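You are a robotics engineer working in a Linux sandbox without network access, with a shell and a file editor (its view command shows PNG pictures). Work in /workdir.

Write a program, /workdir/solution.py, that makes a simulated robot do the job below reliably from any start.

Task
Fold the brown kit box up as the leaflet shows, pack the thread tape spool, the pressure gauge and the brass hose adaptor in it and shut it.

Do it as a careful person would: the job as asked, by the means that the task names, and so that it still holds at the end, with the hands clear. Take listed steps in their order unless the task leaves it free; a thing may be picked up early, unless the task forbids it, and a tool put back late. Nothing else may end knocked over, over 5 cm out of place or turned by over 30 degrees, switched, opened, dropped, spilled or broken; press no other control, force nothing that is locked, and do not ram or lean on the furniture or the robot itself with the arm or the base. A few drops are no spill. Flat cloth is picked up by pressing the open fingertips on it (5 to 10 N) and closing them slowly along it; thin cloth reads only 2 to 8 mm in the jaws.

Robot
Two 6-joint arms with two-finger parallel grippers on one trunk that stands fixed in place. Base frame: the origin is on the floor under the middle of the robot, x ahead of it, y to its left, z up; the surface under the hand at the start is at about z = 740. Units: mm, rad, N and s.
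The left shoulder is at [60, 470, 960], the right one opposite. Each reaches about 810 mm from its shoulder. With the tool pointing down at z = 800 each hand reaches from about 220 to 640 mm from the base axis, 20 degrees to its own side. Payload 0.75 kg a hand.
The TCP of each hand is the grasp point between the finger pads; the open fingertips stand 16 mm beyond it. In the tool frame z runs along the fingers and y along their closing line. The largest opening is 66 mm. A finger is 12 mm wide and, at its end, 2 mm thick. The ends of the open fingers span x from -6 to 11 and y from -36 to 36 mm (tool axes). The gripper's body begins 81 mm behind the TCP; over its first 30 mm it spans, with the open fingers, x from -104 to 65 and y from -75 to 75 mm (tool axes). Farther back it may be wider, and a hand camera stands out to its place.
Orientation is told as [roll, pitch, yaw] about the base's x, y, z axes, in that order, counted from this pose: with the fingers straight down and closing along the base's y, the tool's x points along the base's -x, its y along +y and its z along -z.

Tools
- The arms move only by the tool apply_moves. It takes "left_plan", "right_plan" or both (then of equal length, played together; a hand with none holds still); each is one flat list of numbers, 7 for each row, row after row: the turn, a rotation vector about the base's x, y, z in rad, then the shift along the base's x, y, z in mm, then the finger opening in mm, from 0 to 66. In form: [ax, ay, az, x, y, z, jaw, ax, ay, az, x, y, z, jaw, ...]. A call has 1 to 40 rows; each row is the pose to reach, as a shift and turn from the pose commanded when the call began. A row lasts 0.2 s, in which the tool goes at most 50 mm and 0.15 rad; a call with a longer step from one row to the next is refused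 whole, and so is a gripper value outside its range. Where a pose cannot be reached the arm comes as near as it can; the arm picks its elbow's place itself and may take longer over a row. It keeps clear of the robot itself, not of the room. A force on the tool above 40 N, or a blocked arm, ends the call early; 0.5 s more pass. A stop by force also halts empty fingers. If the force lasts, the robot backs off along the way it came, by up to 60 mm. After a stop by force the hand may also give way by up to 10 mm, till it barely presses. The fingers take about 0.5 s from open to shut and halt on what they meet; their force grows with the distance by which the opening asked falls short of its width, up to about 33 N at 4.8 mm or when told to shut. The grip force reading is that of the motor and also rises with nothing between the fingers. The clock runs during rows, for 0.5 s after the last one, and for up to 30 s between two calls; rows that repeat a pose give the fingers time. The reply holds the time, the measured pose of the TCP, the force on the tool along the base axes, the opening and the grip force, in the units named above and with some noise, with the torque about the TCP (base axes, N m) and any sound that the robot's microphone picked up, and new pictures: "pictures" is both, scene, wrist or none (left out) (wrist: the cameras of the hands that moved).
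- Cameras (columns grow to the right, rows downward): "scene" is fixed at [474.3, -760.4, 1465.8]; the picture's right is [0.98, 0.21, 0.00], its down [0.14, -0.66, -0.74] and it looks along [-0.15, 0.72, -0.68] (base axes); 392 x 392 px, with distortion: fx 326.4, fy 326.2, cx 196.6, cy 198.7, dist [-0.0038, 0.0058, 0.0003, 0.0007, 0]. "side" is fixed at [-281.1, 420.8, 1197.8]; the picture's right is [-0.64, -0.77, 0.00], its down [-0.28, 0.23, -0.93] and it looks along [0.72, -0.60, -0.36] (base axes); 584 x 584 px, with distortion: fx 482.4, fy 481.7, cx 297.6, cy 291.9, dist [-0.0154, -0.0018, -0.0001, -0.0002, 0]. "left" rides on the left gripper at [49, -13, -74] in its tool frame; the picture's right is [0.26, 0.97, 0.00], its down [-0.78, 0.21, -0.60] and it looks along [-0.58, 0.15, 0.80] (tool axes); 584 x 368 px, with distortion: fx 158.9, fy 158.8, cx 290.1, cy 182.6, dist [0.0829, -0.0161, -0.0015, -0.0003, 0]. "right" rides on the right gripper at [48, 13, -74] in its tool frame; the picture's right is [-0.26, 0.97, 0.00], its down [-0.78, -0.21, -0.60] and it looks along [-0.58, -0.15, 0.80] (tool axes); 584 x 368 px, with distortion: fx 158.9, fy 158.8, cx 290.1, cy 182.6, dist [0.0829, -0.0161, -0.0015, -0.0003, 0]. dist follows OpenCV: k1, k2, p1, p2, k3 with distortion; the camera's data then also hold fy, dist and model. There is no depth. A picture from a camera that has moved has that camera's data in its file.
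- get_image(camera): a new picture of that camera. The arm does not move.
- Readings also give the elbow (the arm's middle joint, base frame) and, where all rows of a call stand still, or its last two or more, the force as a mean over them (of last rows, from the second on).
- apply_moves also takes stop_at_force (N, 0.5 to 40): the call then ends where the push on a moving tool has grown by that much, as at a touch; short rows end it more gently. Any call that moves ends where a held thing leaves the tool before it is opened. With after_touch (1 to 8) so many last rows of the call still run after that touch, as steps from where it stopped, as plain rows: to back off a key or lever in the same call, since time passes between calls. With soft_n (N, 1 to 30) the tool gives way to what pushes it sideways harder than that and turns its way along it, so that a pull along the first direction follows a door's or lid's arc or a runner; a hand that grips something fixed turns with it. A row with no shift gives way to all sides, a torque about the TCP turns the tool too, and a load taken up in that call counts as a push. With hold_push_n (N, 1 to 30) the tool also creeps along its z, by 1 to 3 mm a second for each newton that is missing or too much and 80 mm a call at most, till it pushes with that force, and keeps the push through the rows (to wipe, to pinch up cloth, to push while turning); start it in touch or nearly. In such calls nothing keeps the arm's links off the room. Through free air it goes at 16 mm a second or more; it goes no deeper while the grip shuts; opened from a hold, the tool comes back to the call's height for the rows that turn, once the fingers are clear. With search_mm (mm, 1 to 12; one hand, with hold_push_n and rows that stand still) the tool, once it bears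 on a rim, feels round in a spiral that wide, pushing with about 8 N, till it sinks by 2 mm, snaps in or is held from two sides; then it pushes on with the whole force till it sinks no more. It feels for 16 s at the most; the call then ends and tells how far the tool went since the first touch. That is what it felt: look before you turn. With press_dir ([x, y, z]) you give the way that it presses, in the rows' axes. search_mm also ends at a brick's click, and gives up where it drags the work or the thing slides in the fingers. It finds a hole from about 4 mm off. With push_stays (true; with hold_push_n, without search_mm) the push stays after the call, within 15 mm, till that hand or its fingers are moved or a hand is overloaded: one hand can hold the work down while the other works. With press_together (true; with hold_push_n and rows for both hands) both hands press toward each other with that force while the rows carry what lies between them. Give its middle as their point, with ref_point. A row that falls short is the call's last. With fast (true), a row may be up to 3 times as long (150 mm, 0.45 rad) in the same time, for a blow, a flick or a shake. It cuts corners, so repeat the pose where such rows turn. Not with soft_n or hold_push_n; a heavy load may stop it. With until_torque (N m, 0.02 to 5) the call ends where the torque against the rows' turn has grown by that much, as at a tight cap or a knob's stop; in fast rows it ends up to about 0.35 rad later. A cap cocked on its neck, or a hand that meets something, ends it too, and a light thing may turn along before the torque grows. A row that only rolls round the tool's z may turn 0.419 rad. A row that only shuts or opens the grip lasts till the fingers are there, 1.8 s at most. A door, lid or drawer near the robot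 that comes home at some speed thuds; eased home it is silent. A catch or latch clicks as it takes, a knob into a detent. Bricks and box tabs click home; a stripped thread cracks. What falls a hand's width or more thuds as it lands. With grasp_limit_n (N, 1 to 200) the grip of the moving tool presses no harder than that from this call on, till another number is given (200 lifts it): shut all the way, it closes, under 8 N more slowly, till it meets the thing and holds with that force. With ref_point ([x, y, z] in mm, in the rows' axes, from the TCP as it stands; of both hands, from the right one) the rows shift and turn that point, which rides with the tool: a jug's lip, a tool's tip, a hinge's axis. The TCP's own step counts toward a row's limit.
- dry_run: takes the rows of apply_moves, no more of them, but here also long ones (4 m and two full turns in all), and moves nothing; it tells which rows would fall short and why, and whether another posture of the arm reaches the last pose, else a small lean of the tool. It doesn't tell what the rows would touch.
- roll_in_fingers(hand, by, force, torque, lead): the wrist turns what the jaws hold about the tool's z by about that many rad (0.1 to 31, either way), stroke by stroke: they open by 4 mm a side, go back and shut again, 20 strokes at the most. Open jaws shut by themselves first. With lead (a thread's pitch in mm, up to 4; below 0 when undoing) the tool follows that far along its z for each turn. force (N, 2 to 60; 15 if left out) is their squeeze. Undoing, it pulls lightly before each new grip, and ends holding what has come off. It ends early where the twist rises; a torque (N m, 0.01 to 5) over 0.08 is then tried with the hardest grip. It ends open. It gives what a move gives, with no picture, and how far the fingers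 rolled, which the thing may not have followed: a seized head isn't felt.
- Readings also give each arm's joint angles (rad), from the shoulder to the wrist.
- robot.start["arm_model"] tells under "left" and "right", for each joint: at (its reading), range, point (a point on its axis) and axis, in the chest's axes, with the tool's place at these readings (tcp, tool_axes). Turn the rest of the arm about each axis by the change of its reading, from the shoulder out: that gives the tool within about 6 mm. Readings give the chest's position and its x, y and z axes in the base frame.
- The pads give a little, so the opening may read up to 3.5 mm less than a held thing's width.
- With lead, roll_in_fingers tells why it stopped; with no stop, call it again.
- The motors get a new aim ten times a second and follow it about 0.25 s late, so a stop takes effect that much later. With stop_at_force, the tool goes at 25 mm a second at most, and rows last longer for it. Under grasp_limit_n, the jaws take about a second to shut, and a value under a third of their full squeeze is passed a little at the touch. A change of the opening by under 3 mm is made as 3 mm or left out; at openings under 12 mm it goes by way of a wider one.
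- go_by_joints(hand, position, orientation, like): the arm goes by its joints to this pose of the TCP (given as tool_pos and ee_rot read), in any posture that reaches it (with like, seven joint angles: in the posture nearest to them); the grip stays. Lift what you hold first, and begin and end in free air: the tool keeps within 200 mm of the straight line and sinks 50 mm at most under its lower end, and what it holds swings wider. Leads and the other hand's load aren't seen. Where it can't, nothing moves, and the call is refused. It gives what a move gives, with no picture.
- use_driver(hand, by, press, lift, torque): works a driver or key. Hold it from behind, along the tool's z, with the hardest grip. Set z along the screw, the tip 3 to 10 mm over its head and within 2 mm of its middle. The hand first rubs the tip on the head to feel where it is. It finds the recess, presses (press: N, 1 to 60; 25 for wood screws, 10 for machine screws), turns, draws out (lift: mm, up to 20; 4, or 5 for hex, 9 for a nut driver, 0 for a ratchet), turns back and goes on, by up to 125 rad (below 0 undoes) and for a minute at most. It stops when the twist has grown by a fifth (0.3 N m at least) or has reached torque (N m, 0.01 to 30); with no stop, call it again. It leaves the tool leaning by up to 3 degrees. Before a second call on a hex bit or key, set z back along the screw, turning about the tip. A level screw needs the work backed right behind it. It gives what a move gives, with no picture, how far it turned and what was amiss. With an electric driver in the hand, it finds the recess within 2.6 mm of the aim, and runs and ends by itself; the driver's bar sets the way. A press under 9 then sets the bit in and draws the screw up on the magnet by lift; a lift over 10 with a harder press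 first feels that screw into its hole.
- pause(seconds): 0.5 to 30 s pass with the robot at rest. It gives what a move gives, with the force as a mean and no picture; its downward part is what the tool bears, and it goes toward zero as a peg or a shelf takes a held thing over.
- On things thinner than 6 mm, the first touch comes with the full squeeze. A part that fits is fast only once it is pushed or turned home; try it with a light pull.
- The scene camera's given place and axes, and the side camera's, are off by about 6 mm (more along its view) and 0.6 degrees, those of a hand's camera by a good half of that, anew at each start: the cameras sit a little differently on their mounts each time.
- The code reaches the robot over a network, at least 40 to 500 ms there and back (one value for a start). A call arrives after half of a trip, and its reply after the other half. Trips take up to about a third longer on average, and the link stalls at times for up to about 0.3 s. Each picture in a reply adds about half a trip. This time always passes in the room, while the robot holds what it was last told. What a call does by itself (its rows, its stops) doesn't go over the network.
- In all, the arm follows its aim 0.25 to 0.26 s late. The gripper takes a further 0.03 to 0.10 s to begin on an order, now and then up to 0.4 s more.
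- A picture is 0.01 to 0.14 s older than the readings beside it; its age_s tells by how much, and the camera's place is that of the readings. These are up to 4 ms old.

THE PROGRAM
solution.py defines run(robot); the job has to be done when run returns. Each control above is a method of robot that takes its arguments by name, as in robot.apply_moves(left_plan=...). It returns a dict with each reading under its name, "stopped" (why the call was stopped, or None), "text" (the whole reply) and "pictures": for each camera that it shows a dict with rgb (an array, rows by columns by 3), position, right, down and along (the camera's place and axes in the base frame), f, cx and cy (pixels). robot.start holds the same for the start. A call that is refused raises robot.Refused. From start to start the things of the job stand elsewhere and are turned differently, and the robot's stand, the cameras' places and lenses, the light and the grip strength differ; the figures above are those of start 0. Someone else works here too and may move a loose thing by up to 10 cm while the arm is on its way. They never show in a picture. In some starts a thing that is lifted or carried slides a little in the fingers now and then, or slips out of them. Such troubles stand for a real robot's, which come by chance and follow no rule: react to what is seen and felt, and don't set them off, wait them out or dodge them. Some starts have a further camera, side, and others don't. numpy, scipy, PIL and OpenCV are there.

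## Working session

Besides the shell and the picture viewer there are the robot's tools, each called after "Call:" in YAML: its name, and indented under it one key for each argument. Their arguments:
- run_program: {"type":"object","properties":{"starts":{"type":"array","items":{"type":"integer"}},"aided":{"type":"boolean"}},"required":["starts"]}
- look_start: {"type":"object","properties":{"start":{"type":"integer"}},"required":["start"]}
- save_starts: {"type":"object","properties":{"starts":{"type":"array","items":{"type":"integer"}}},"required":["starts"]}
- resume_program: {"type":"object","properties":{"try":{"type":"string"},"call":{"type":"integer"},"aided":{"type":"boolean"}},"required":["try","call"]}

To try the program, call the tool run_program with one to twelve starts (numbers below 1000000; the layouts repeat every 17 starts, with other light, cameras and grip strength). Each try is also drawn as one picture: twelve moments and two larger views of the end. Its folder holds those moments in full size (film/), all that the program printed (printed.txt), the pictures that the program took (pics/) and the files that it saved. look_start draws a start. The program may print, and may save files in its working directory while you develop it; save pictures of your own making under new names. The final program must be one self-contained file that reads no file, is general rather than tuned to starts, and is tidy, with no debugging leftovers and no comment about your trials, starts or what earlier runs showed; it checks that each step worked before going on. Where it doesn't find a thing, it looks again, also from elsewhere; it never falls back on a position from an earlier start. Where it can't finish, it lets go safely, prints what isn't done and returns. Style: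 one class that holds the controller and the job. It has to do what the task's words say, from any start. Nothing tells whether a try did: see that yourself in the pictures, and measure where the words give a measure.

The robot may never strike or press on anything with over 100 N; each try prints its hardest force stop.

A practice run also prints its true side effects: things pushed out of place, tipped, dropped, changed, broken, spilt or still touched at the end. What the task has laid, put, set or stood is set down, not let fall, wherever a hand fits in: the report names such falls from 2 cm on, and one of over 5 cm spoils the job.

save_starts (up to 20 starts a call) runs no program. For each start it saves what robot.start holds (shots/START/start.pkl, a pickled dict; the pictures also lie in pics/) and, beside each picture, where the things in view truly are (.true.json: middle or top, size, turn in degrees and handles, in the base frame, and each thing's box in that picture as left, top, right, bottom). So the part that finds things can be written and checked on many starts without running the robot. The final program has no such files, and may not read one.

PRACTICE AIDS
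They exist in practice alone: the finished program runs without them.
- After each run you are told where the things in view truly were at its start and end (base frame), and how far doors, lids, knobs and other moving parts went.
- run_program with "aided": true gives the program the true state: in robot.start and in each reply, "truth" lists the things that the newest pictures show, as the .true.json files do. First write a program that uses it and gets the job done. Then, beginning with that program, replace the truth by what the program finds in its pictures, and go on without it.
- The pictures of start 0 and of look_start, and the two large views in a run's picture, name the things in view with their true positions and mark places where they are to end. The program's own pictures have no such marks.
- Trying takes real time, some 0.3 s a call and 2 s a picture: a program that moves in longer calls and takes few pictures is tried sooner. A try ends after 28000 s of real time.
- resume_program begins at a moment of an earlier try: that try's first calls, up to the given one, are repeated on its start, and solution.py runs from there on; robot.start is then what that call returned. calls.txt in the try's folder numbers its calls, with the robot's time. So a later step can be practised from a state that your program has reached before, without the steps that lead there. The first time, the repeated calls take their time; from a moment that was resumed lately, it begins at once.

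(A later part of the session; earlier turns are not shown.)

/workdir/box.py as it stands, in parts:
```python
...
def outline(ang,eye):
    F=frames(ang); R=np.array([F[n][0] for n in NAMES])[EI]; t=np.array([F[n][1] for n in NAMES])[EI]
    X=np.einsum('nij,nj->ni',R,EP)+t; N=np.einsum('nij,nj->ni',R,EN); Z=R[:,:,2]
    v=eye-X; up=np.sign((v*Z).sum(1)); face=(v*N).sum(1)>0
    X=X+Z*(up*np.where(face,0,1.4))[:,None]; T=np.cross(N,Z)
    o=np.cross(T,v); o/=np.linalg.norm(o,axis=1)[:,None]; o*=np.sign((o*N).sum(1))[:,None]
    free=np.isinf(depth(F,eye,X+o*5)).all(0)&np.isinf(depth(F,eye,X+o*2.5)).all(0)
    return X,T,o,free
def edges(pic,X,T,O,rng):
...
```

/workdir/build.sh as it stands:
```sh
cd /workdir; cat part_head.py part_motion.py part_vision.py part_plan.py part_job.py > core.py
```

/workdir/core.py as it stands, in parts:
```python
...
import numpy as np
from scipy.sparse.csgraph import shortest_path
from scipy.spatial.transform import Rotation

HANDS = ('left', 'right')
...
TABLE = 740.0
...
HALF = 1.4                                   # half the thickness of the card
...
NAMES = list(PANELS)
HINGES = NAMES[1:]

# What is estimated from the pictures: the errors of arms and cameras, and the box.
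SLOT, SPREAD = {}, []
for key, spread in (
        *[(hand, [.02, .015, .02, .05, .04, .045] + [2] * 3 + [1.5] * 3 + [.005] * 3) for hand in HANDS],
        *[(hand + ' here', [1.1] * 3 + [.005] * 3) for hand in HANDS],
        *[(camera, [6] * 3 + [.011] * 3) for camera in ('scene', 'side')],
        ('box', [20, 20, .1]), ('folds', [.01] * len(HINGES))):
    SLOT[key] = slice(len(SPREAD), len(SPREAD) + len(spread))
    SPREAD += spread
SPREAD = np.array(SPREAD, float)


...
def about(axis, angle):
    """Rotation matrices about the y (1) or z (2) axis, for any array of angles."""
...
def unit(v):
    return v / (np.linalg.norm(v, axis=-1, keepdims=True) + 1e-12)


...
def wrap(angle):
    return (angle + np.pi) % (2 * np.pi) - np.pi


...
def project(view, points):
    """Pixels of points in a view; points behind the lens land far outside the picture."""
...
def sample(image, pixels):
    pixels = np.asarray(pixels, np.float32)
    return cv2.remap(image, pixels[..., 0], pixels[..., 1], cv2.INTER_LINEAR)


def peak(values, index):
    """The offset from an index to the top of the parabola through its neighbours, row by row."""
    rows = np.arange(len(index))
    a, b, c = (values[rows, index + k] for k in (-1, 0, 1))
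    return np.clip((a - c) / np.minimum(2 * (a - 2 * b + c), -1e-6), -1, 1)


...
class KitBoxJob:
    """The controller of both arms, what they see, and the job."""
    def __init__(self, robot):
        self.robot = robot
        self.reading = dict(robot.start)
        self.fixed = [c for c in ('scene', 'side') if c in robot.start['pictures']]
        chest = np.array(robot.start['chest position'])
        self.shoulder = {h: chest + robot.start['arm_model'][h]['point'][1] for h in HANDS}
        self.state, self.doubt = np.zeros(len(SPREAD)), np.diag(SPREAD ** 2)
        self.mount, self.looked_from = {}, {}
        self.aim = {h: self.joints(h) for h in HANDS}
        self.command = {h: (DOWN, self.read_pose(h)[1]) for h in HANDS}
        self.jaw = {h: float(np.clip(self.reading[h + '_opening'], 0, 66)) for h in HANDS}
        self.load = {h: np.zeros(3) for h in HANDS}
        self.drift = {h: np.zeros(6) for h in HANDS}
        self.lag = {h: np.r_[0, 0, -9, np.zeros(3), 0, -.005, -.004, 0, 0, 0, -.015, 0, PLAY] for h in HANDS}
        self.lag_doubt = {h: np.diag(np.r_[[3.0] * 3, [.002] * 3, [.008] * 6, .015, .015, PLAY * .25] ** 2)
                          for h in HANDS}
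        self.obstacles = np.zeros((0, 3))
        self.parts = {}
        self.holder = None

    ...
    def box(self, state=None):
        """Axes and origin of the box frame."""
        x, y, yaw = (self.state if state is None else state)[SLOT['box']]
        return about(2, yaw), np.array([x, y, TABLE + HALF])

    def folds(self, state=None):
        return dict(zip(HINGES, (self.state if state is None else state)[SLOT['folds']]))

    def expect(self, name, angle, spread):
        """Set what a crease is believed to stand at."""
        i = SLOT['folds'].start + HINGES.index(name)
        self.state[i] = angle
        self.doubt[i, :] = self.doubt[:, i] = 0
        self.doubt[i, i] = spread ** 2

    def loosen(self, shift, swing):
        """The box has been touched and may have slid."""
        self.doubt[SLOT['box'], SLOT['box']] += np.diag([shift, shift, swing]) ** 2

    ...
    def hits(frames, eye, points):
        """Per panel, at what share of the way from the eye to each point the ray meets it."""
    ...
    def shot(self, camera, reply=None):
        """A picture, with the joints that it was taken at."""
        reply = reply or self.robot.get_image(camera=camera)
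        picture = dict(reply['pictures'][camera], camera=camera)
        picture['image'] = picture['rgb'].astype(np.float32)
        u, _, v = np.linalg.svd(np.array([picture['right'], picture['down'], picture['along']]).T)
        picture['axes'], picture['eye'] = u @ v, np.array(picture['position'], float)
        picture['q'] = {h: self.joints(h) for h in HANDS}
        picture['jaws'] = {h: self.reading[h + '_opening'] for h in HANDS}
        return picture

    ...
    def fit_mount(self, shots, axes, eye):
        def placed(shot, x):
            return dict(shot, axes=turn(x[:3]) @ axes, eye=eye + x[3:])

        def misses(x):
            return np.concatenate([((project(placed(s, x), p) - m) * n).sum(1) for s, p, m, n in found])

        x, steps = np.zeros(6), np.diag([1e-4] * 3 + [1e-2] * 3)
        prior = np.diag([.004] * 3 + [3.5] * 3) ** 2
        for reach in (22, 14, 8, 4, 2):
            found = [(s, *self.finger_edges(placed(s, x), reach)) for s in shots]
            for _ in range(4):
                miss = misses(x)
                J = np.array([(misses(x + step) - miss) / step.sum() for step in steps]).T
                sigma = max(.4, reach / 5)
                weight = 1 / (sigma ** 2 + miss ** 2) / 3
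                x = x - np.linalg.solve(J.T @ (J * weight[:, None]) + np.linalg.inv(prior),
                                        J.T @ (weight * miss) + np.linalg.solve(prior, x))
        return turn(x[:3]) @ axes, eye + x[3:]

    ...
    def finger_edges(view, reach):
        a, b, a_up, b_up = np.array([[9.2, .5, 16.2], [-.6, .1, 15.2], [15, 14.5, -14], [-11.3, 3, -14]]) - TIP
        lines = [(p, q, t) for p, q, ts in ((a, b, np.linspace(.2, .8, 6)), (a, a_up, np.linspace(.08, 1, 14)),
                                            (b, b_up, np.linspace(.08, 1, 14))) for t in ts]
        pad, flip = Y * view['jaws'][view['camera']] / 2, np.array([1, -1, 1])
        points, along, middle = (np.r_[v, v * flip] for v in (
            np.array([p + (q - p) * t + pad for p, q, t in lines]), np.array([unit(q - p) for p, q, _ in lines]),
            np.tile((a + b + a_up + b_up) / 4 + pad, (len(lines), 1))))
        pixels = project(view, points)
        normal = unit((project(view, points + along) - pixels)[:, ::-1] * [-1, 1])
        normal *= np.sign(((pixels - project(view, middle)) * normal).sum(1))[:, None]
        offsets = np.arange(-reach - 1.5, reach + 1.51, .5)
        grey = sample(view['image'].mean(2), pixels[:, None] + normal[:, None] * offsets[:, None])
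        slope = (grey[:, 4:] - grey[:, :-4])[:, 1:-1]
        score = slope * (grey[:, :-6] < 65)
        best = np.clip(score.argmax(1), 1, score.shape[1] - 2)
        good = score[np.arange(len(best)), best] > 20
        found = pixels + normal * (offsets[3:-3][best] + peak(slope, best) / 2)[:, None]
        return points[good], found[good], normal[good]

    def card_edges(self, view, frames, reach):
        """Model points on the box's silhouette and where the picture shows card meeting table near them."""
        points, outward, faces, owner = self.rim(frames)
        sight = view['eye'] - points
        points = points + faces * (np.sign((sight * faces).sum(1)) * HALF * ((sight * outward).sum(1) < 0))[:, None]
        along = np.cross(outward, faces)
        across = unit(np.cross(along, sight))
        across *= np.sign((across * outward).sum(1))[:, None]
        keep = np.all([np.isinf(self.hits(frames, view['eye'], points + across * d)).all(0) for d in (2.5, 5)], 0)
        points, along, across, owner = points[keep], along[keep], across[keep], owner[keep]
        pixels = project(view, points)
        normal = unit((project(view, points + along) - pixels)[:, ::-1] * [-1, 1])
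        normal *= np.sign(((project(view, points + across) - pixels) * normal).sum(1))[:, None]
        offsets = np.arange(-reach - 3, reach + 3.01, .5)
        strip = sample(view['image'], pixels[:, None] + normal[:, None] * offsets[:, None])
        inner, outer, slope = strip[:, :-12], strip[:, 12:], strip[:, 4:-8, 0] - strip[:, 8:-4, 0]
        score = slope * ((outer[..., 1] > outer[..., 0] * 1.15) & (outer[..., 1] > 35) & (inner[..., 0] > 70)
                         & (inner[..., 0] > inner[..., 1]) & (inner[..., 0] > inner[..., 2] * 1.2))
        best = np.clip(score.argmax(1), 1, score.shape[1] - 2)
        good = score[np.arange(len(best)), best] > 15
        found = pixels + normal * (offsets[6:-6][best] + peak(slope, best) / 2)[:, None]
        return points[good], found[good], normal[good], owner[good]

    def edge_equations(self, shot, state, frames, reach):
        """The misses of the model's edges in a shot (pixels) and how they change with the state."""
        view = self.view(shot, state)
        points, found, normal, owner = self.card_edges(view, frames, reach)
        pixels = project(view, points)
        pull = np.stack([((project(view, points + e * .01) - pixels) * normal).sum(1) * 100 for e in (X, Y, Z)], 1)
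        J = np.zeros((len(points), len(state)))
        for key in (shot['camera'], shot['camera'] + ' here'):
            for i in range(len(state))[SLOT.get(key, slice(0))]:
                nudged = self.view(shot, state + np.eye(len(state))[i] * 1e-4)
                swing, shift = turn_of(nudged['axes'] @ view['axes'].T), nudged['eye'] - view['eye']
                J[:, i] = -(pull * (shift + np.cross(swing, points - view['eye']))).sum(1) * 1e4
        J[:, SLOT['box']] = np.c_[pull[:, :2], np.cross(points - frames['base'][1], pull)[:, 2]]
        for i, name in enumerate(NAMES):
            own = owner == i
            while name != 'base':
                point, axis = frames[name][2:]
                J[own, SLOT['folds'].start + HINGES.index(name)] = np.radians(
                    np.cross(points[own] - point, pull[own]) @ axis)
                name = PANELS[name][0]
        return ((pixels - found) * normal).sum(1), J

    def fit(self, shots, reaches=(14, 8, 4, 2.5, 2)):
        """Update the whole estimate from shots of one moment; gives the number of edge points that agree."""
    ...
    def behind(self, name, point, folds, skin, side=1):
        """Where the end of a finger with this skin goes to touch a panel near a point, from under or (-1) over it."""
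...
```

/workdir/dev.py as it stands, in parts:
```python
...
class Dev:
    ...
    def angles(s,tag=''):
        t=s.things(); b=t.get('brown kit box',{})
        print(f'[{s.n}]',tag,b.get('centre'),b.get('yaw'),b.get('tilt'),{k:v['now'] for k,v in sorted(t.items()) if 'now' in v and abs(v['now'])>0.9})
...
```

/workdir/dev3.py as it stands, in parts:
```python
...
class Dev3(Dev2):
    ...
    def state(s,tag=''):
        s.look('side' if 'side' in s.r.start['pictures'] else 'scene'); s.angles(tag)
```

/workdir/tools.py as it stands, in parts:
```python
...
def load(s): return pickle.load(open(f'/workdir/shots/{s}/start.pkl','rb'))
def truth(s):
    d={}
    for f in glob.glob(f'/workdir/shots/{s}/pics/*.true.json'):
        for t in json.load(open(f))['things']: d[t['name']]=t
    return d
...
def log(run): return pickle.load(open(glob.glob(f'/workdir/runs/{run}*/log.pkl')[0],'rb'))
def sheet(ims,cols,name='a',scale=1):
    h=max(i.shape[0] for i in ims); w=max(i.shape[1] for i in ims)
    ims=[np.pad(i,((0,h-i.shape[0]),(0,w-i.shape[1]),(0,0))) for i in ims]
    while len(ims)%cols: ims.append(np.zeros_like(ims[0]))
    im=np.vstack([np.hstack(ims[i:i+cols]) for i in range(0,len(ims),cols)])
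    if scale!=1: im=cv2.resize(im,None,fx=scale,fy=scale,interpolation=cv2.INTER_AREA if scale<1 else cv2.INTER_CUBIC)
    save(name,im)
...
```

View /workdir/v/a.png

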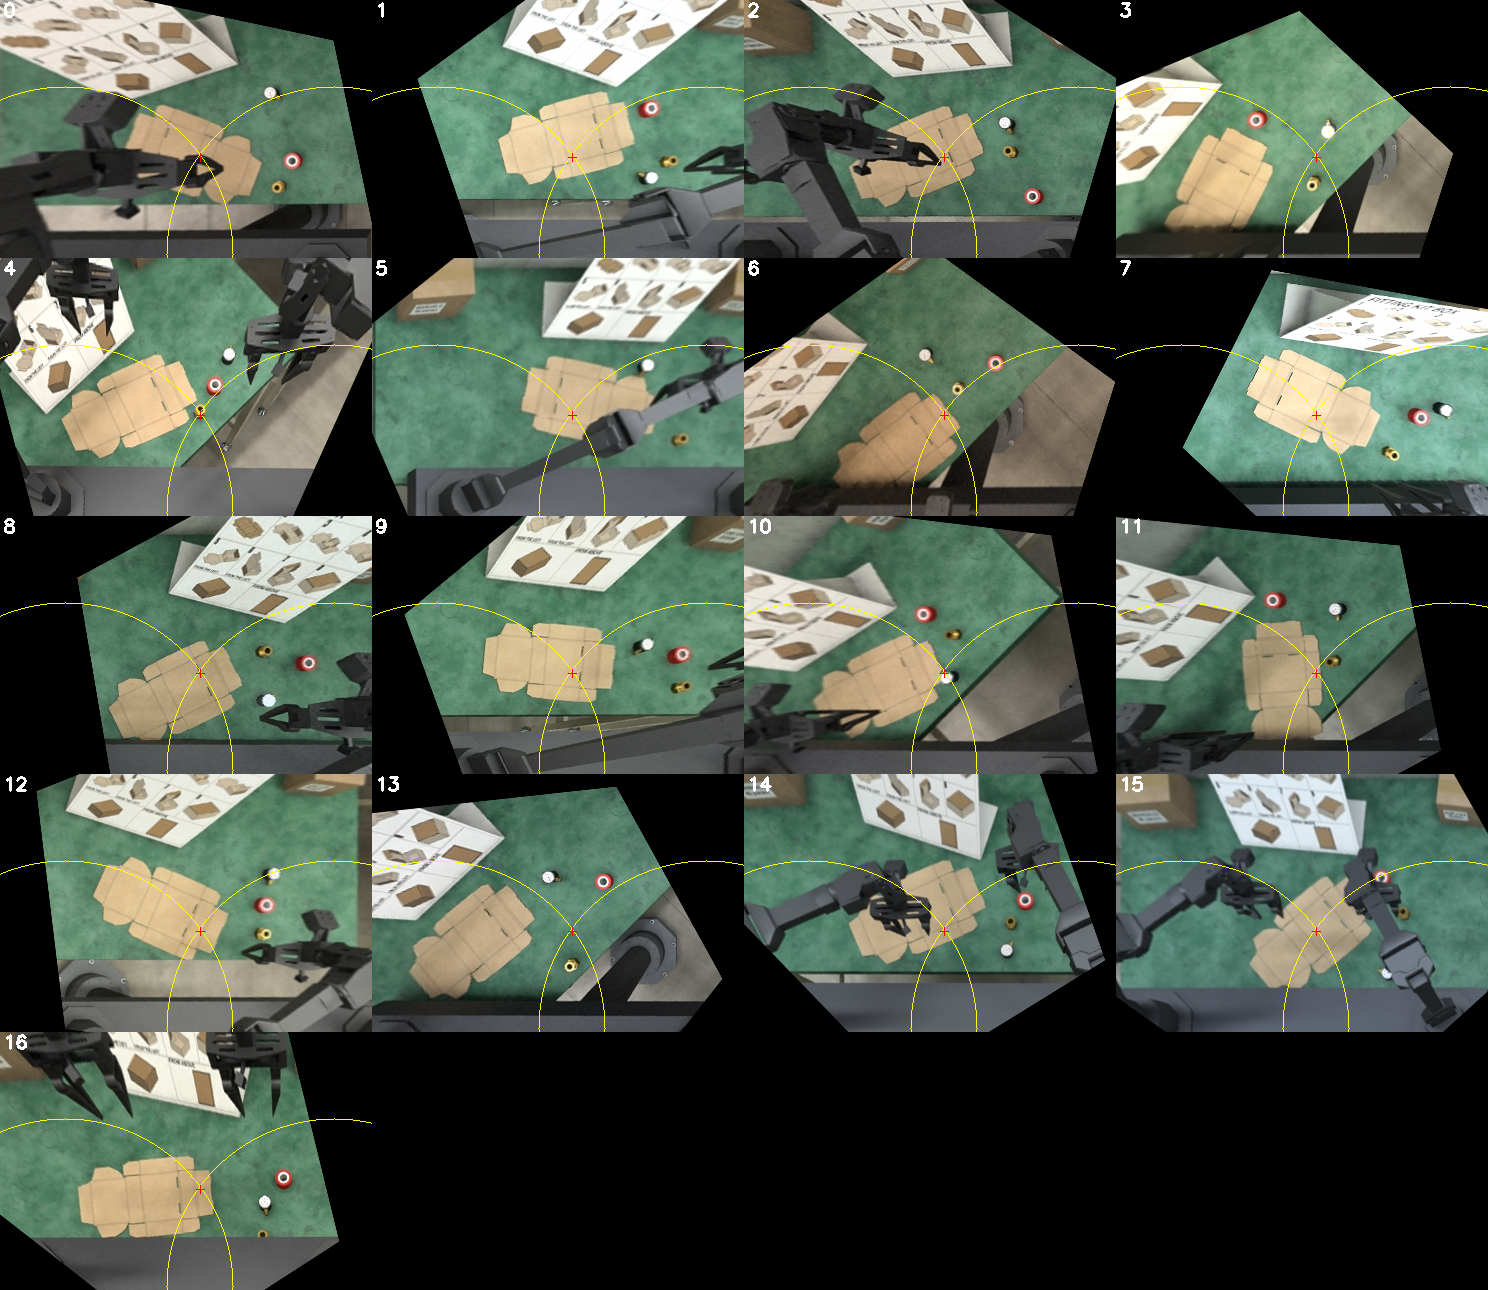

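```bash
cd /workdir; python3 - <<'E'
import glob,pickle,numpy as np
from tools import *
for f in sorted(glob.glob('runs/*/fits.pkl')):
    try: r=pickle.load(open(f,'rb'))
    except Exception as e: print(f,e); continue
    print(f[5:15],len(r),r[0]['n'] if r else '',r[-1]['n'] if r else '',end=' | ')
r=pickle.load(open('runs/031_start2/fits.pkl','rb'))
r2=pickle.load(open('runs/039_start2/fits.pkl','rb'))
sel=[r[1],r[8],r[len(r)//2+3],r[-1],r2[1],r2[-1]]
sheet([x['shots'][0]['rgb'] for x in sel],2,scale=1.3)
E
du -sh runs; df -h /workdir | tail -1
```

```text
014_start9 12 5 27 | 015_start2 35 5 77 | 016_start2 16 13 49 | 017_start2 14 13 45 | 018_start2 14 13 40 | 019_start2 10 44 66 | 020_start2 9 44 68 | 021_start2 19 59 110 | 022_start2 4 114 121 | 023_start2 14 114 145 | 024_start2 16 114 148 | 025_start2 15 114 143 | 026_start2 15 114 143 | 027_start2 17 13 53 | 028_start2 17 13 46 | 029_start2 10 25 47 | 030_start2 15 13 51 | 031_start2 31 55 142 | 032_start2 6 144 154 | 033_start2 5 156 164 | 034_start2 4 167 174 | 035_start2 5 174 182 | 036_start2 10 182 200 | 037_start2 0   | 038_start2 0   | 039_start2 24 207 269 | 041_start2 4 247 254 | 042_start2 10 247 271 | 043_start2 15 264 293 | 044_start2 3 272 277 | 045_start2 12 272 296 | 046_start2 8 283 297 | 047_start2 10 282 303 | 048_start2 19 247 291 | 049_start2 5 271 280 | 050_start2 16 278 306 | 1.1G	runs
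/dev/vda        252G  2.5G   79G   3% /
```

View /workdir/v/a.png

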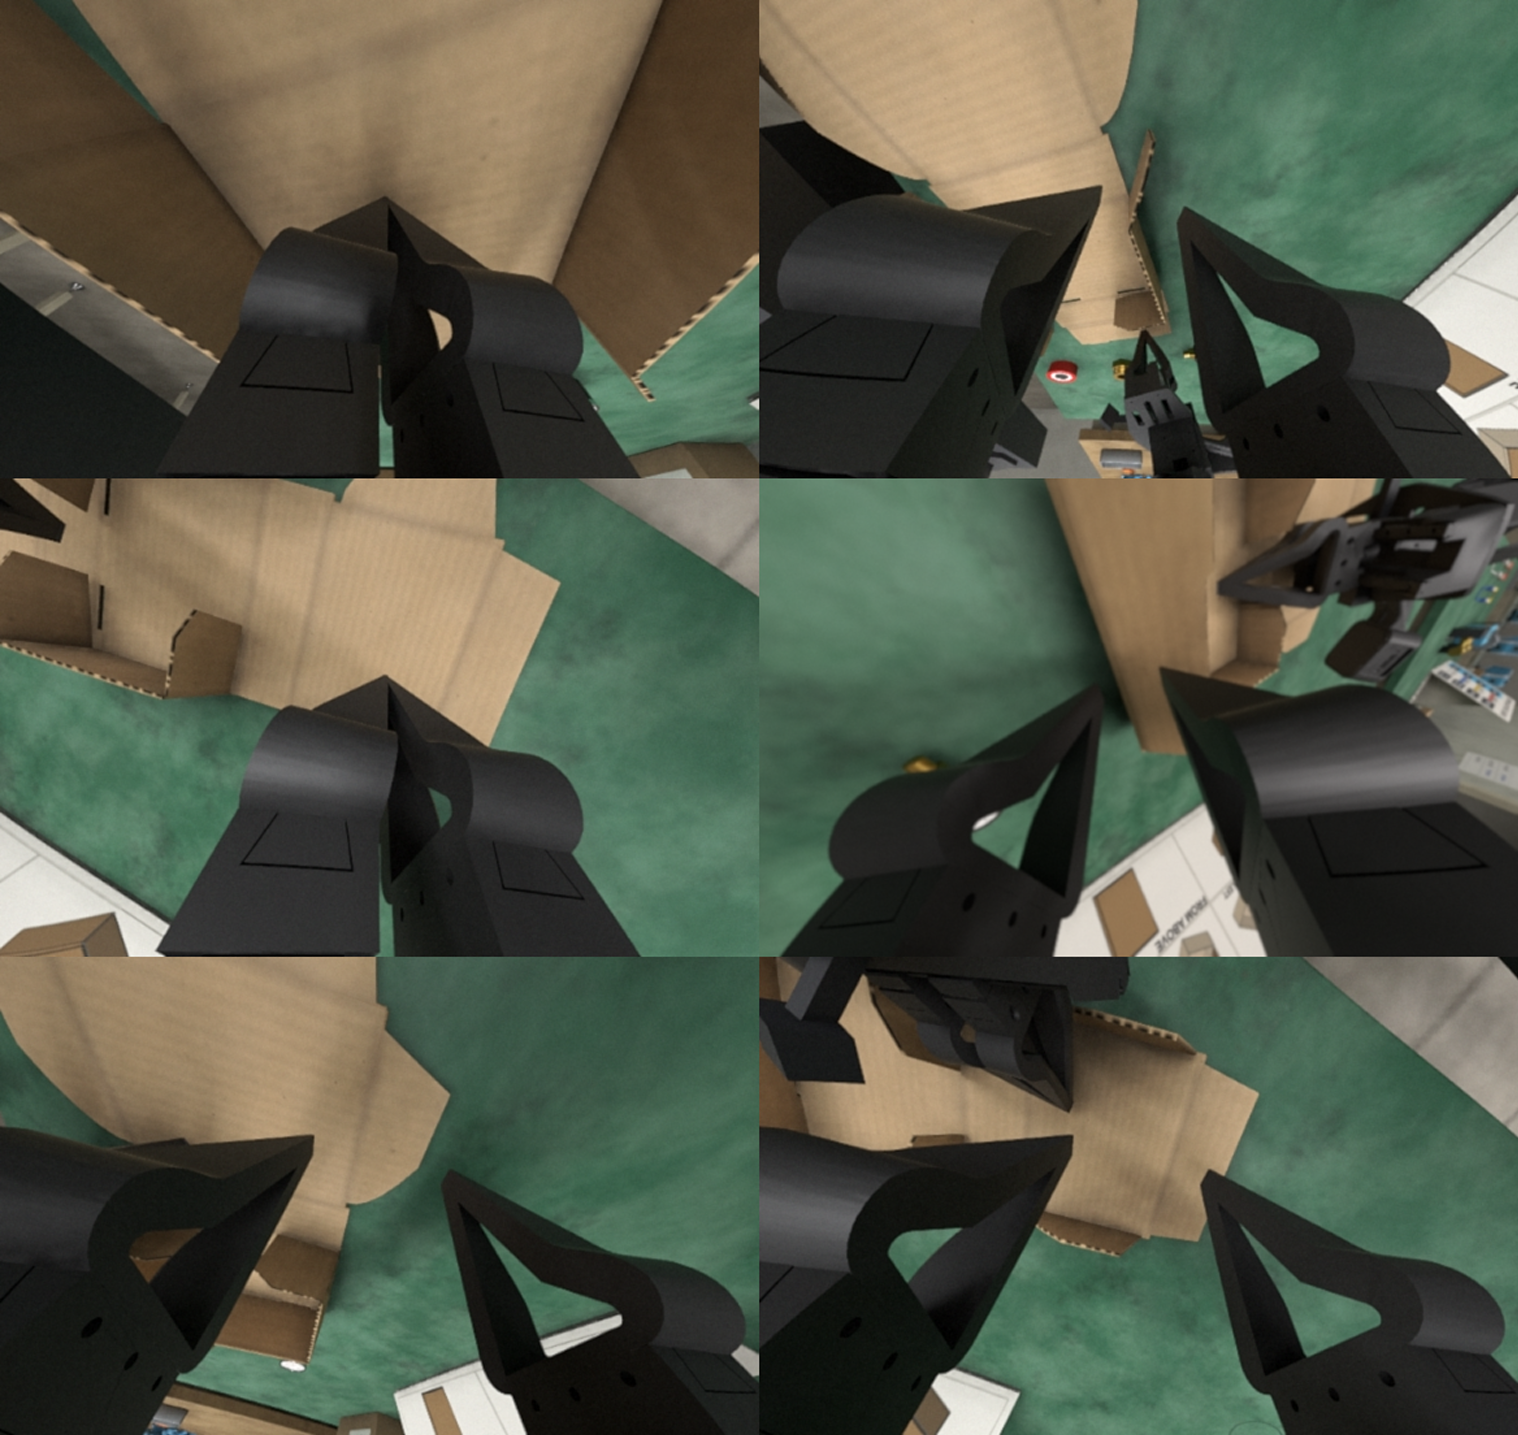

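```bash
cd /workdir; python3 - <<'E'
from tools import *
import core
np.set_printoptions(precision=2,suppress=True,linewidth=200)
print({k:v for k,v in truth(3)['leaflet'].items()}); 
for n in ('thread tape spool','pressure gauge','brass hose adaptor'): print(truth(3)[n])
names=set()
for s in range(17): names|=set(truth(s))
print([n for n in names if 'kit box' not in n])
ims=[]
for s in range(17):
    st=load(s); T=truth(s); b=T['brown kit box']; R=core.about(2,np.radians(b['yaw'])); out=f'{s:2d} '
    for c in ('scene','side'):
        if c not in st['pictures']: continue
        p=st['pictures'][c]
        P=np.array([[x,y,0] for x in range(-70,71,20) for y in range(-150,230,20)])@R.T+b['centre']
        px=core.sample(p['rgb'],project(p,P)[None])[0].astype(float); px=px[px[:,0]>np.maximum(px[:,1],110)]
        im=p['rgb'].reshape(-1,3).astype(float); g=im[(im[:,1]>im[:,0]*1.2)&(im[:,1]>im[:,2])]
        ab=lambda v:np.array([(v[:,0]-v[:,1])/(v[:,0]+v[:,1]+8),(v[:,1]-v[:,2])/(v[:,1]+v[:,2]+8)])
        if len(px): out+=f' {c} card {np.median(px,0).astype(int)} {np.median(ab(px),1)} green {np.median(g,0).astype(int)} {np.median(ab(g),1)}'
    L=T.get('leaflet'); print(out, L and (L['centre'],L['yaw']))
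    p=st['pictures']['scene']
    for n in ('thread tape spool','pressure gauge','brass hose adaptor'):
        if n in T and s in(0,1,3,6,7,8,10,13):
            u,v=project(p,T[n]['centre']).astype(int); im=np.pad(p['rgb'],((30,30),(30,30),(0,0)))[v+14:v+46,u+14:u+46]
            if im.shape[:2]==(32,32): ims.append(cv2.resize(im,None,fx=4,fy=4,interpolation=cv2.INTER_CUBIC))
sheet(ims,9)
E
```

```text
{'name': 'leaflet', 'centre': [557.0, 517.0, 873.0], 'size': [420.0, 193.0, 265.0], 'yaw': -39.0, 'tilt': 0, 'foot_top_z': [740.0, 1005.0], 'box': [252, 113, 529, 349]}
{'name': 'thread tape spool', 'centre': [540.0, 185.0, 749.0], 'size': [54.0, 54.0, 18.0], 'yaw': -106.0, 'tilt': 0, 'foot_top_z': [740.0, 757.0]}
{'name': 'pressure gauge', 'centre': [512.0, -57.0, 750.0], 'size': [43.0, 59.0, 21.0], 'yaw': 97.0, 'tilt': 0, 'foot_top_z': [740.0, 761.0], 'box': [41, 105, 84, 134]}
{'name': 'brass hose adaptor', 'centre': [324.0, -6.0, 751.0], 'size': [36.0, 42.0, 22.0], 'yaw': -124.0, 'tilt': 0, 'foot_top_z': [740.0, 761.0], 'box': [13, -19, 65, 17]}
['thread tape spool', 'pressure gauge', 'leaflet', 'brass hose adaptor']
 0  scene card [190 160 123] [0.08 0.13] green [ 84 118  95] [-0.16  0.1 ] side card [199 173 135] [0.07 0.12] green [ 82 122  99] [-0.19  0.1 ] None
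 1  scene card [232 207 164] [0.06 0.11] green [ 99 149 122] [-0.19  0.1 ] side card [207 176 138] [0.08 0.12] green [ 92 131 105] [-0.17  0.1 ] None
 2  scene card [191 164 127] [0.07 0.12] green [ 80 117  95] [-0.18  0.1 ] side card [206 187 150] [0.05 0.11] green [ 89 135 112] [-0.2   0.09] None
 3  scene card [227 192 142] [0.08 0.15] green [113 156 120] [-0.15  0.13] side card [213 176 132] [0.09 0.15] green [106 146 111] [-0.15  0.13] ([557.0, 517.0, 873.0], -39.0)
 4  scene card [235 201 156] [0.08 0.13] green [ 94 137 108] [-0.18  0.11] side card [203 176 138] [0.07 0.12] green [ 86 128 102] [-0.18  0.11] ([611.0, 444.0, 873.0], -46.0)
 5  scene card [210 185 147] [0.06 0.11] green [ 88 132 109] [-0.19  0.09] side card [190 162 128] [0.08 0.12] green [ 78 114  93] [-0.18  0.1 ] None
 6  scene card [184 148 107] [0.11 0.16] green [ 84 114  86] [-0.14  0.13] side card [202 172 134] [0.08 0.12] green [ 94 134 107] [-0.16  0.11] None
 7  scene card [250 226 187] [0.05 0.09] green [110 165 144] [-0.19  0.07] side card [214 193 157] [0.05 0.1 ] green [ 88 137 115] [-0.21  0.08] None
 8  scene card [180 159 122] [0.06 0.13] green [ 78 117  93] [-0.19  0.11] side card [213 185 141] [0.07 0.13] green [ 91 133 104] [-0.18  0.12] None
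 9  scene card [213 189 145] [0.06 0.13] green [ 88 134 105] [-0.2   0.12] side card [228 218 176] [0.02 0.1 ] green [108 162 135] [-0.19  0.09] None
10  scene card [201 172 134] [0.08 0.12] green [ 82 120  96] [-0.18  0.11] side card [191 167 132] [0.07 0.11] green [ 76 115  93] [-0.19  0.1 ] ([598.0, 411.0, 873.0], -58.0)
11  scene card [174 156 123] [0.06 0.11] green [ 70 110  90] [-0.21  0.1 ] side card [193 168 134] [0.07 0.11] green [ 86 128 105] [-0.18  0.09] None
12  scene card [222 194 146] [0.07 0.14] green [ 98 140 109] [-0.17  0.12] side card [226 194 144] [0.08 0.14] green [ 97 142 107] [-0.18  0.14] None
13  scene card [186 164 132] [0.07 0.11] green [ 82 122 103] [-0.19  0.08] side card [166 148 118] [0.06 0.11] green [ 71 109  91] [-0.2   0.09] ([652.0, 449.0, 873.0], -47.0)
14  scene card [186 166 135] [0.05 0.1 ] green [ 76 117  98] [-0.21  0.09] side card [237 211 167] [0.06 0.11] green [104 154 127] [-0.19  0.09] None
15  scene card [182 167 141] [0.04 0.08] green [ 77 122 107] [-0.21  0.06] side card [200 172 139] [0.08 0.11] green [ 90 131 109] [-0.18  0.09] None
16  scene card [205 175 131] [0.08 0.14] green [ 87 128  99] [-0.18  0.12] side card [177 154 116] [0.07 0.14] green [ 79 115  91] [-0.18  0.11] None
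```

View /workdir/v/a.png

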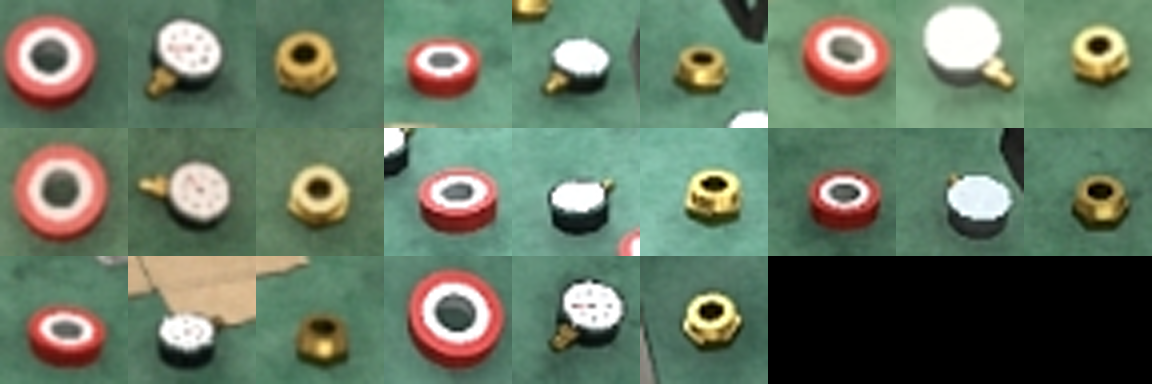

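```bash
cd /workdir; mkdir -p old1; cp part_*.py core.py devc.py old1/; python3 - <<'E'
s=open('part_head.py').read()
s=s.replace('''from scipy.sparse.csgraph import shortest_path
''','''from scipy.sparse.csgraph import shortest_path
from scipy.spatial import ConvexHull
''')
s=s.replace('''HINGES = NAMES[1:]
''','''HINGES = NAMES[1:]

MAT = np.array([85.0, 125.0, 100.0])         # the colour of the table's mat, to which pictures are balanced
# The leaflet's board: half its width, its height, and how far it leans back from its foot.
LEAFLET = (210.0, 265.0, 135.0)
# The parts: radius, height, width in the jaws, and rings (radius, colour) that they show from above.
PARTS = {
    'adaptor': (20.0, 22.0, 36.0, ((14, 'brass'),)),
    'spool': (27.0, 18.0, 54.0, ((23.5, 'red'), (15, 'white'))),
    'gauge': (21.5, 21.0, 43.0, ((6, 'white'), (14, 'white'))),
}
STEM = 37.0                                  # how far the gauge's stem reaches from the middle of its dial
''')
s=s.replace('''def peak(values, index):''','''def colours(image):
    """Which pixels of a balanced picture show which stuff."""
    r, g, b = np.moveaxis(image, -1, 0)
    warm, yellow = (r - g) / (r + g + 8), (g - b) / (g + b + 8)
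    return {'mat': (warm < -.08) & (yellow > .02) & (g > 28),
            'card': (warm > .02) & (yellow > .07) & (abs(yellow - warm - .02) < .1) & (r > 42),
            'brass': (warm > -.02) & (yellow - warm > .13) & (r > 60),
            'red': (warm - yellow > .14) & (r > 80),
            'white': (b > 135) & (abs(warm) < .06) & (yellow < .06)}


def grid(*ticks):
    """All combinations of the values in some lists, one to a row."""
    return np.stack(np.meshgrid(*ticks, indexing='ij'), -1).reshape(-1, len(ticks)).astype(float)


def ring(radius, height, count=12):
    return about(2, np.arange(count) * 2 * np.pi / count) @ [radius, 0, height]


def placed(points, places):
    """Points of a thing as they lie in the room when it stands on the table at places (x, y, yaw)."""
    places = np.asarray(places, float)
    return points @ np.swapaxes(about(2, places[..., 2]), -1, -2) + (places * [1, 1, 0] + TABLE * Z)[..., None, :]


def best_place(score, middle, span, step, rounds=3):
    """Search a grid of places (x, y, yaw) for the highest score, then finer ones around it."""
    span, step = np.array(span, float), np.array(step, float)
    for _ in range(rounds):
        places = middle + grid(*[np.arange(-round(a / b), round(a / b) + 1) * b for a, b in zip(span, step)])
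        scores = np.concatenate([score(some) for some in np.array_split(places, len(places) // 2000 + 1)])
        middle, span, step = places[scores.argmax()], np.minimum(span, step * 4 / 3), step / 3
    return middle, scores.max()


def peak(values, index):''')
s=s.replace("self.mount, self.looked_from = {}, {}","self.mount, self.looked_from, self.balance = {}, {}, {}")
s=s.replace("        self.obstacles = np.zeros((0, 3))\n","        self.obstacles, self.edges = np.zeros((0, 3)), np.array([[0, 0, -1e3]])\n")
open('part_head.py','w').write(s)

s=open('part_vision.py').read()
s=s.replace('''        picture['image'] = picture['rgb'].astype(np.float32)
''','''        red, green, blue = np.moveaxis(picture['rgb'].astype(np.float32), -1, 0)
        mat = (green > red * 1.2) & (green > blue) & (green > 50)
        if mat.mean() > (.3 if camera in self.balance else .01):
            self.balance[camera] = MAT / np.median(picture['rgb'][mat], 0)
        picture['image'] = (picture['rgb'] * self.balance.get(camera, 1.0)).astype(np.float32)
''')
s=s.replace("def placed(shot, x):","def moved(shot, x):").replace("project(placed(s, x), p)","project(moved(s, x), p)").replace("self.finger_edges(placed(s, x), reach)","self.finger_edges(moved(s, x), reach)")
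s=s.replace("grey = sample(view['image'].mean(2),","grey = sample(view['rgb'].mean(2).astype(np.float32),")
a=s.index("    def card_edges"); b=s.index("    def edge_equations")
s=s[:a]+'''    def outline(self, view, frames, pitch=3.5):
        """The model's edges that a view shows: points, the way out across them, their panel, and if no card lies behind."""
        points, outward, faces, owner = self.rim(frames, pitch)
        sight = view['eye'] - points
        points = points + faces * (np.sign((sight * faces).sum(1)) * HALF * ((sight * outward).sum(1) < 0))[:, None]
        along = np.cross(outward, faces)
        across = unit(np.cross(along, sight))
        across *= np.sign((across * outward).sum(1))[:, None]
        beyond = np.min([self.hits(frames, view['eye'], points + across * d).min(0) for d in (2.5, 5)], 0)
        keep = (beyond - 1) * np.linalg.norm(sight, axis=1) > 8
        pixels = project(view, points)
        normal = unit((project(view, points + along) - pixels)[:, ::-1] * [-1, 1])
        normal *= np.sign(((project(view, points + across) - pixels) * normal).sum(1))[:, None]
        return tuple(v[keep] for v in (points, across, pixels, normal, owner, np.isinf(beyond)))

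    def card_edges(self, view, frames, reach):
        """Model points on the box's silhouette and where the picture shows card meeting the mat near them."""
        points, _, pixels, normal, owner, free = self.outline(view, frames)
        offsets = np.arange(-reach - 3, reach + 3.01, .5)
        strip = sample(view['image'], pixels[:, None] + normal[:, None] * offsets[:, None])
        stuff, signal = colours(strip), strip[..., 0] - .6 * strip[..., 1]
        slope = signal[:, 4:-8] - signal[:, 8:-4]
        score = slope * (stuff['card'][:, :-12] & stuff['mat'][:, 12:])
        best = np.clip(score.argmax(1), 1, score.shape[1] - 2)
        good = free & (score[np.arange(len(best)), best] > 10)
        found = pixels + normal * (offsets[6:-6][best] + peak(slope, best) / 2)[:, None]
        return points[good], found[good], normal[good], owner[good]

    def evidence(self, shots, folds=None, width=3.0):
        """How many points along the model's edges the shots bear out, and how many they contradict."""
        frames, votes = self.frames(folds), []
        for view in map(self.view, shots):
            _, _, pixels, normal, _, free = self.outline(view, frames, 5)
            for offset in (width * .6, width):
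                sides = sample(view['image'], pixels[:, None] + normal[:, None] * [[-offset], [offset]])
                card, mat = (colours(sides)[k].T for k in ('card', 'mat'))
                contrast = abs(np.diff(np.log(sides.sum(2) + 20))[:, 0])
                votes.append(np.select([mat[0], ~card[0], mat[1], ~card[1], free],
                                       [-1, 0, 1, 0, -1], np.clip(contrast * 6 - .5, -.5, 1)) / 2)
        votes = np.concatenate(votes)
        return votes[votes > 0].sum(), -votes[votes < 0].sum()

'''+s[b:]
s=s.rstrip()+'''

    def measure(self, shots, name, angles):
        """Take a crease to stand at the one of some angles that the shots bear out best; gives that angle."""
        def score(angle):
            return np.subtract(*self.evidence(shots, {name: angle}))

        scores = np.array([score(a) - abs(a - self.folds()[name]) / 30 for a in angles])
        self.expect(name, max(angles[scores.argmax()] + np.arange(-3, 3.1), key=score), 2)
        self.fit(shots, (3, 2))
        return self.folds()[name]

    @staticmethod
    def layer(view, plus, minus=None):
        """A picture that is 1 on one stuff, -1 on another and 0 elsewhere."""
        stuff = colours(view['image'])
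        return cv2.blur(stuff[plus].astype(np.float32) - stuff.get(minus, 0), (2, 2) if view['camera'] in HANDS else (1, 1))

    def find_box(self, shots, middle, span, step):
        """Search for the box, folded as it is believed to be, by its silhouette; gives how much of that agrees."""
        axes, origin = self.box()
        shapes = []
        for view in map(self.view, shots):
            points, across, _, _, _, free = self.outline(view, self.frames(), 16)
            sides = [(points[free] + across[free] * d - origin) @ axes + HALF * Z for d in (-step[0] / 2, step[0] / 2)]
            shapes.append((view, self.layer(view, 'card', 'mat'), *sides))

        def score(places):
            return sum(sign * sample(layer, project(view, placed(points, places))).mean(1) / 2
                       for view, layer, *sides in shapes for sign, points in zip((1, -1), sides))

        place, agreement = best_place(score, middle, span, step)
        if agreement > .3:
            self.state[SLOT['box']] = place
            self.doubt[SLOT['box'], :] = self.doubt[:, SLOT['box']] = 0
            self.loosen(8, .05)
        return agreement

    def find_leaflet(self, shots):
        """Put the leaflet's board among the obstacles."""
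        def board(across, up):
            spots = grid(across, up)
            return np.c_[spots[:, 0] * LEAFLET[0], spots[:, 1] * LEAFLET[2], spots[:, 1] * LEAFLET[1]]

        face = board(np.linspace(-.94, .94, 10), (.04, .3, .6, .9))
        around = np.r_[board((-1.1, 1.1), (.1, .3, .6, .9)), board(np.linspace(-.9, .9, 10), [0]) - 16 * Y]
        views = [(view, self.layer(view, 'white', 'mat')) for view in map(self.view, shots)]

        def score(places):
            return sum(sign * sample(layer, project(view, placed(points, places))).mean(1)
                       for view, layer in views for sign, points in ((1, face), (-.7, around)))

        place, agreement = best_place(score, [600, 100, -1.2], (250, 400, 1.1), (20, 25, .1))
        if agreement > .4:
            self.obstacles = placed(board(np.linspace(-1, 1, 22), np.linspace(0, 1, 14)), place)
        return agreement

    def find_table(self, shots):
        """The table's edges, as the hull of the patch of mat and card that the box lies on."""
        xs, ys = np.arange(100, 850, 5.0), np.arange(-650, 750, 5.0)
        cells = grid(xs, ys, [TABLE]).reshape(len(xs), len(ys), 3)
        seen = np.any([sample(self.layer(view, 'mat'), project(view, cells)) > .6 for view in map(self.view, shots)], 0)
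        seen = cv2.morphologyEx(seen.astype(np.uint8), cv2.MORPH_OPEN, np.ones((3, 3), np.uint8))
        rim = self.rim(self.frames())[0][:, :2]
        linked = cv2.dilate(seen, np.ones((5, 5), np.uint8))
        cv2.fillConvexPoly(linked, ((rim[ConvexHull(rim).vertices] - cells[0, 0, :2]) / 5)[:, ::-1].astype(np.int32), 1)
        labels = cv2.connectedComponents(linked)[1]
        own = labels == labels[tuple(((self.box()[1] - cells[0, 0])[:2] / 5).astype(int))]
        self.edges = ConvexHull(np.r_[cells[own & (seen > 0), :2], rim]).equations

    def inside_table(self, points):
        """How far inside the table's edges some points lie."""
        return -(points[..., :2] @ self.edges[:, :2].T + self.edges[:, 2]).max(-1)

    def find_part(self, name, shots, middle, span, step):
        """The place (x, y, yaw) near a middle where the shots show a part best, and how well they do (about 0 to 1)."""
        radius, height, _, rings = PARTS[name]
        tests = []
        for view in map(self.view, shots):
            ground = self.layer(view, 'mat') + self.layer(view, 'card')
            sight = unit(np.r_[middle[:2], TABLE] - view['eye'])
            side = np.cross(sight, Z)
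            way = np.array([unit(side) * np.cos(a) + unit(np.cross(side, sight)) * np.sin(a) for a in np.arange(16) * np.pi / 8])
            flat = unit(way - sight * (way[:, 2:] / sight[2]) * 0) * 0 + unit(np.array(
                [unit(side) * np.cos(a) + unit(sight * [1, 1, 0]) * np.sin(a) for a in np.arange(16) * np.pi / 8]))
            edge = flat * radius + Z * height * (flat @ sight > 0)[:, None]
            gap = max(1.5, 1.3 * np.linalg.norm(np.r_[middle[:2], TABLE] - view['eye']) / view['f'])
            tests += [(view, ground, edge + way * gap, .3), (view, ground, edge - way * gap, -.3)]
            tests += [(view, self.layer(view, colour), ring(r, height), .7 / len(rings)) for r, colour in rings]
            if name == 'gauge':
                tests += [(view, self.layer(view, 'red') + self.layer(view, 'white'), ring(radius + 3, height), -.6)]
            if name == 'adaptor':
                tests += [(view, self.layer(view, 'white'), ring(radius + 3, height), -1.5)]

        def score(places):
            return (sum(weight * sample(layer, project(view, placed(points, places))).mean(1) for view, layer, points, weight in tests)
                    - (self.inside_table(places) < 0) * 9)

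        place, agreement = best_place(score, np.r_[middle[:2], 0], (*span, 0), (step, step, 1))
        if name == 'gauge':
            stem, yaws = grid((26, 30, 34), (-2, 2), [height / 2]), np.arange(72) * np.pi / 36
            brass = sum(sample(self.layer(view, 'brass'), project(view, placed(stem, grid(place[:1], place[1:2], yaws)))).sum(1)
                        for view in map(self.view, shots))
            place[2] = np.angle((brass ** 2) @ np.exp(1j * yaws)) if brass.max() > 2 else np.nan
        return place, agreement

'''
s=s.replace('''            flat = unit(way - sight * (way[:, 2:] / sight[2]) * 0) * 0 + unit(np.array(
                [unit(side) * np.cos(a) + unit(sight * [1, 1, 0]) * np.sin(a) for a in np.arange(16) * np.pi / 8]))
''','').replace('''            side = np.cross(sight, Z)
            way = np.array([unit(side) * np.cos(a) + unit(np.cross(side, sight)) * np.sin(a) for a in np.arange(16) * np.pi / 8])
''','''            side, around = unit(np.cross(sight, Z)), ring(1, 0, 16)[:, :2]
            way, flat = around @ [side, np.cross(side, sight)], around @ [side, np.cross(Z, side)]
''')
open('part_vision.py','w').write(s)
E
cat build.sh; sh build.sh; cat > v1.py <<'E'
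from core import *
import tools,time
np.set_printoptions(precision=1,suppress=True,linewidth=200)
class R:
    def __init__(s,st): s.start=st
ims=[]
for s in range(17):
    st=tools.load(s); T=tools.truth(s); d=KitBoxJob(R(st)); t=time.time()
    shots=[d.shot('scene',st)]
    d.state[SLOT['box']]=400,100,0
    a=d.find_box(shots,[420,120,0],(160,300,np.pi),(20,20,np.pi/24)); t1=time.time()-t
    n=d.fit(shots); b=T['brown kit box']; e=d.state[SLOT['box']]-[*b['centre'][:2],np.radians(b['yaw'])]; e[2]=np.degrees(wrap(e[2]))
    l=d.find_leaflet(shots); d.find_table(shots); out=f'{s:2d} box {a:.2f} {n} {e} ev {np.array(d.evidence(shots))} leaf {l:.2f} '
    v=d.view(shots[0]); im=cv2.resize(st['pictures']['scene']['rgb'],None,fx=1,fy=1)
    for n,N in (('spool','thread tape spool'),('gauge','pressure gauge'),('adaptor','brass hose adaptor')):
        p,a=d.find_part(n,shots,np.array([450,-50]),(280,500),6)
        p,a=d.find_part(n,shots,p,(8,8),2)
        out+=f'| {n} {a:.2f} {p[:2]-T[N]["centre"][:2] if N in T else None} '+(f'{np.degrees(wrap(p[2]-np.radians(T[N]["yaw"]))):.0f}' if n=='gauge' and N in T else '')
        cv2.circle(im,tuple(project(v,np.r_[p[:2],755]).astype(int).tolist()),12,(255,0,255),1)
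    for p in project(v,d.obstacles): cv2.circle(im,tuple(p.astype(int).tolist()),0,(255,0,0),1)
    G=grid(np.arange(100,850,5),np.arange(-650,750,5),[TABLE]); 
    for p in project(v,G[abs(d.inside_table(G))<2.5]): cv2.circle(im,tuple(p.astype(int).tolist()),0,(255,255,0),1)
    print(out,f'{t1:.1f} {time.time()-t:.1f}s'); ims.append(im)
tools.sheet(ims,6,scale=.7)
E
python3 v1.py
```

```text
cd /workdir; cat part_head.py part_motion.py part_vision.py part_plan.py part_job.py > core.pyTraceback (most recent call last):
  File "/workdir/v1.py", line 9, in <module>
    shots=[d.shot('scene',st)]
           ~~~~~~^^^^^^^^^^^^
  File "/workdir/core.py", line 439, in shot
    if mat.mean() > (.3 if camera in self.balance else .01):
                                     ^^^^^^^^^^^^
AttributeError: 'KitBoxJob' object has no attribute 'balance'
```

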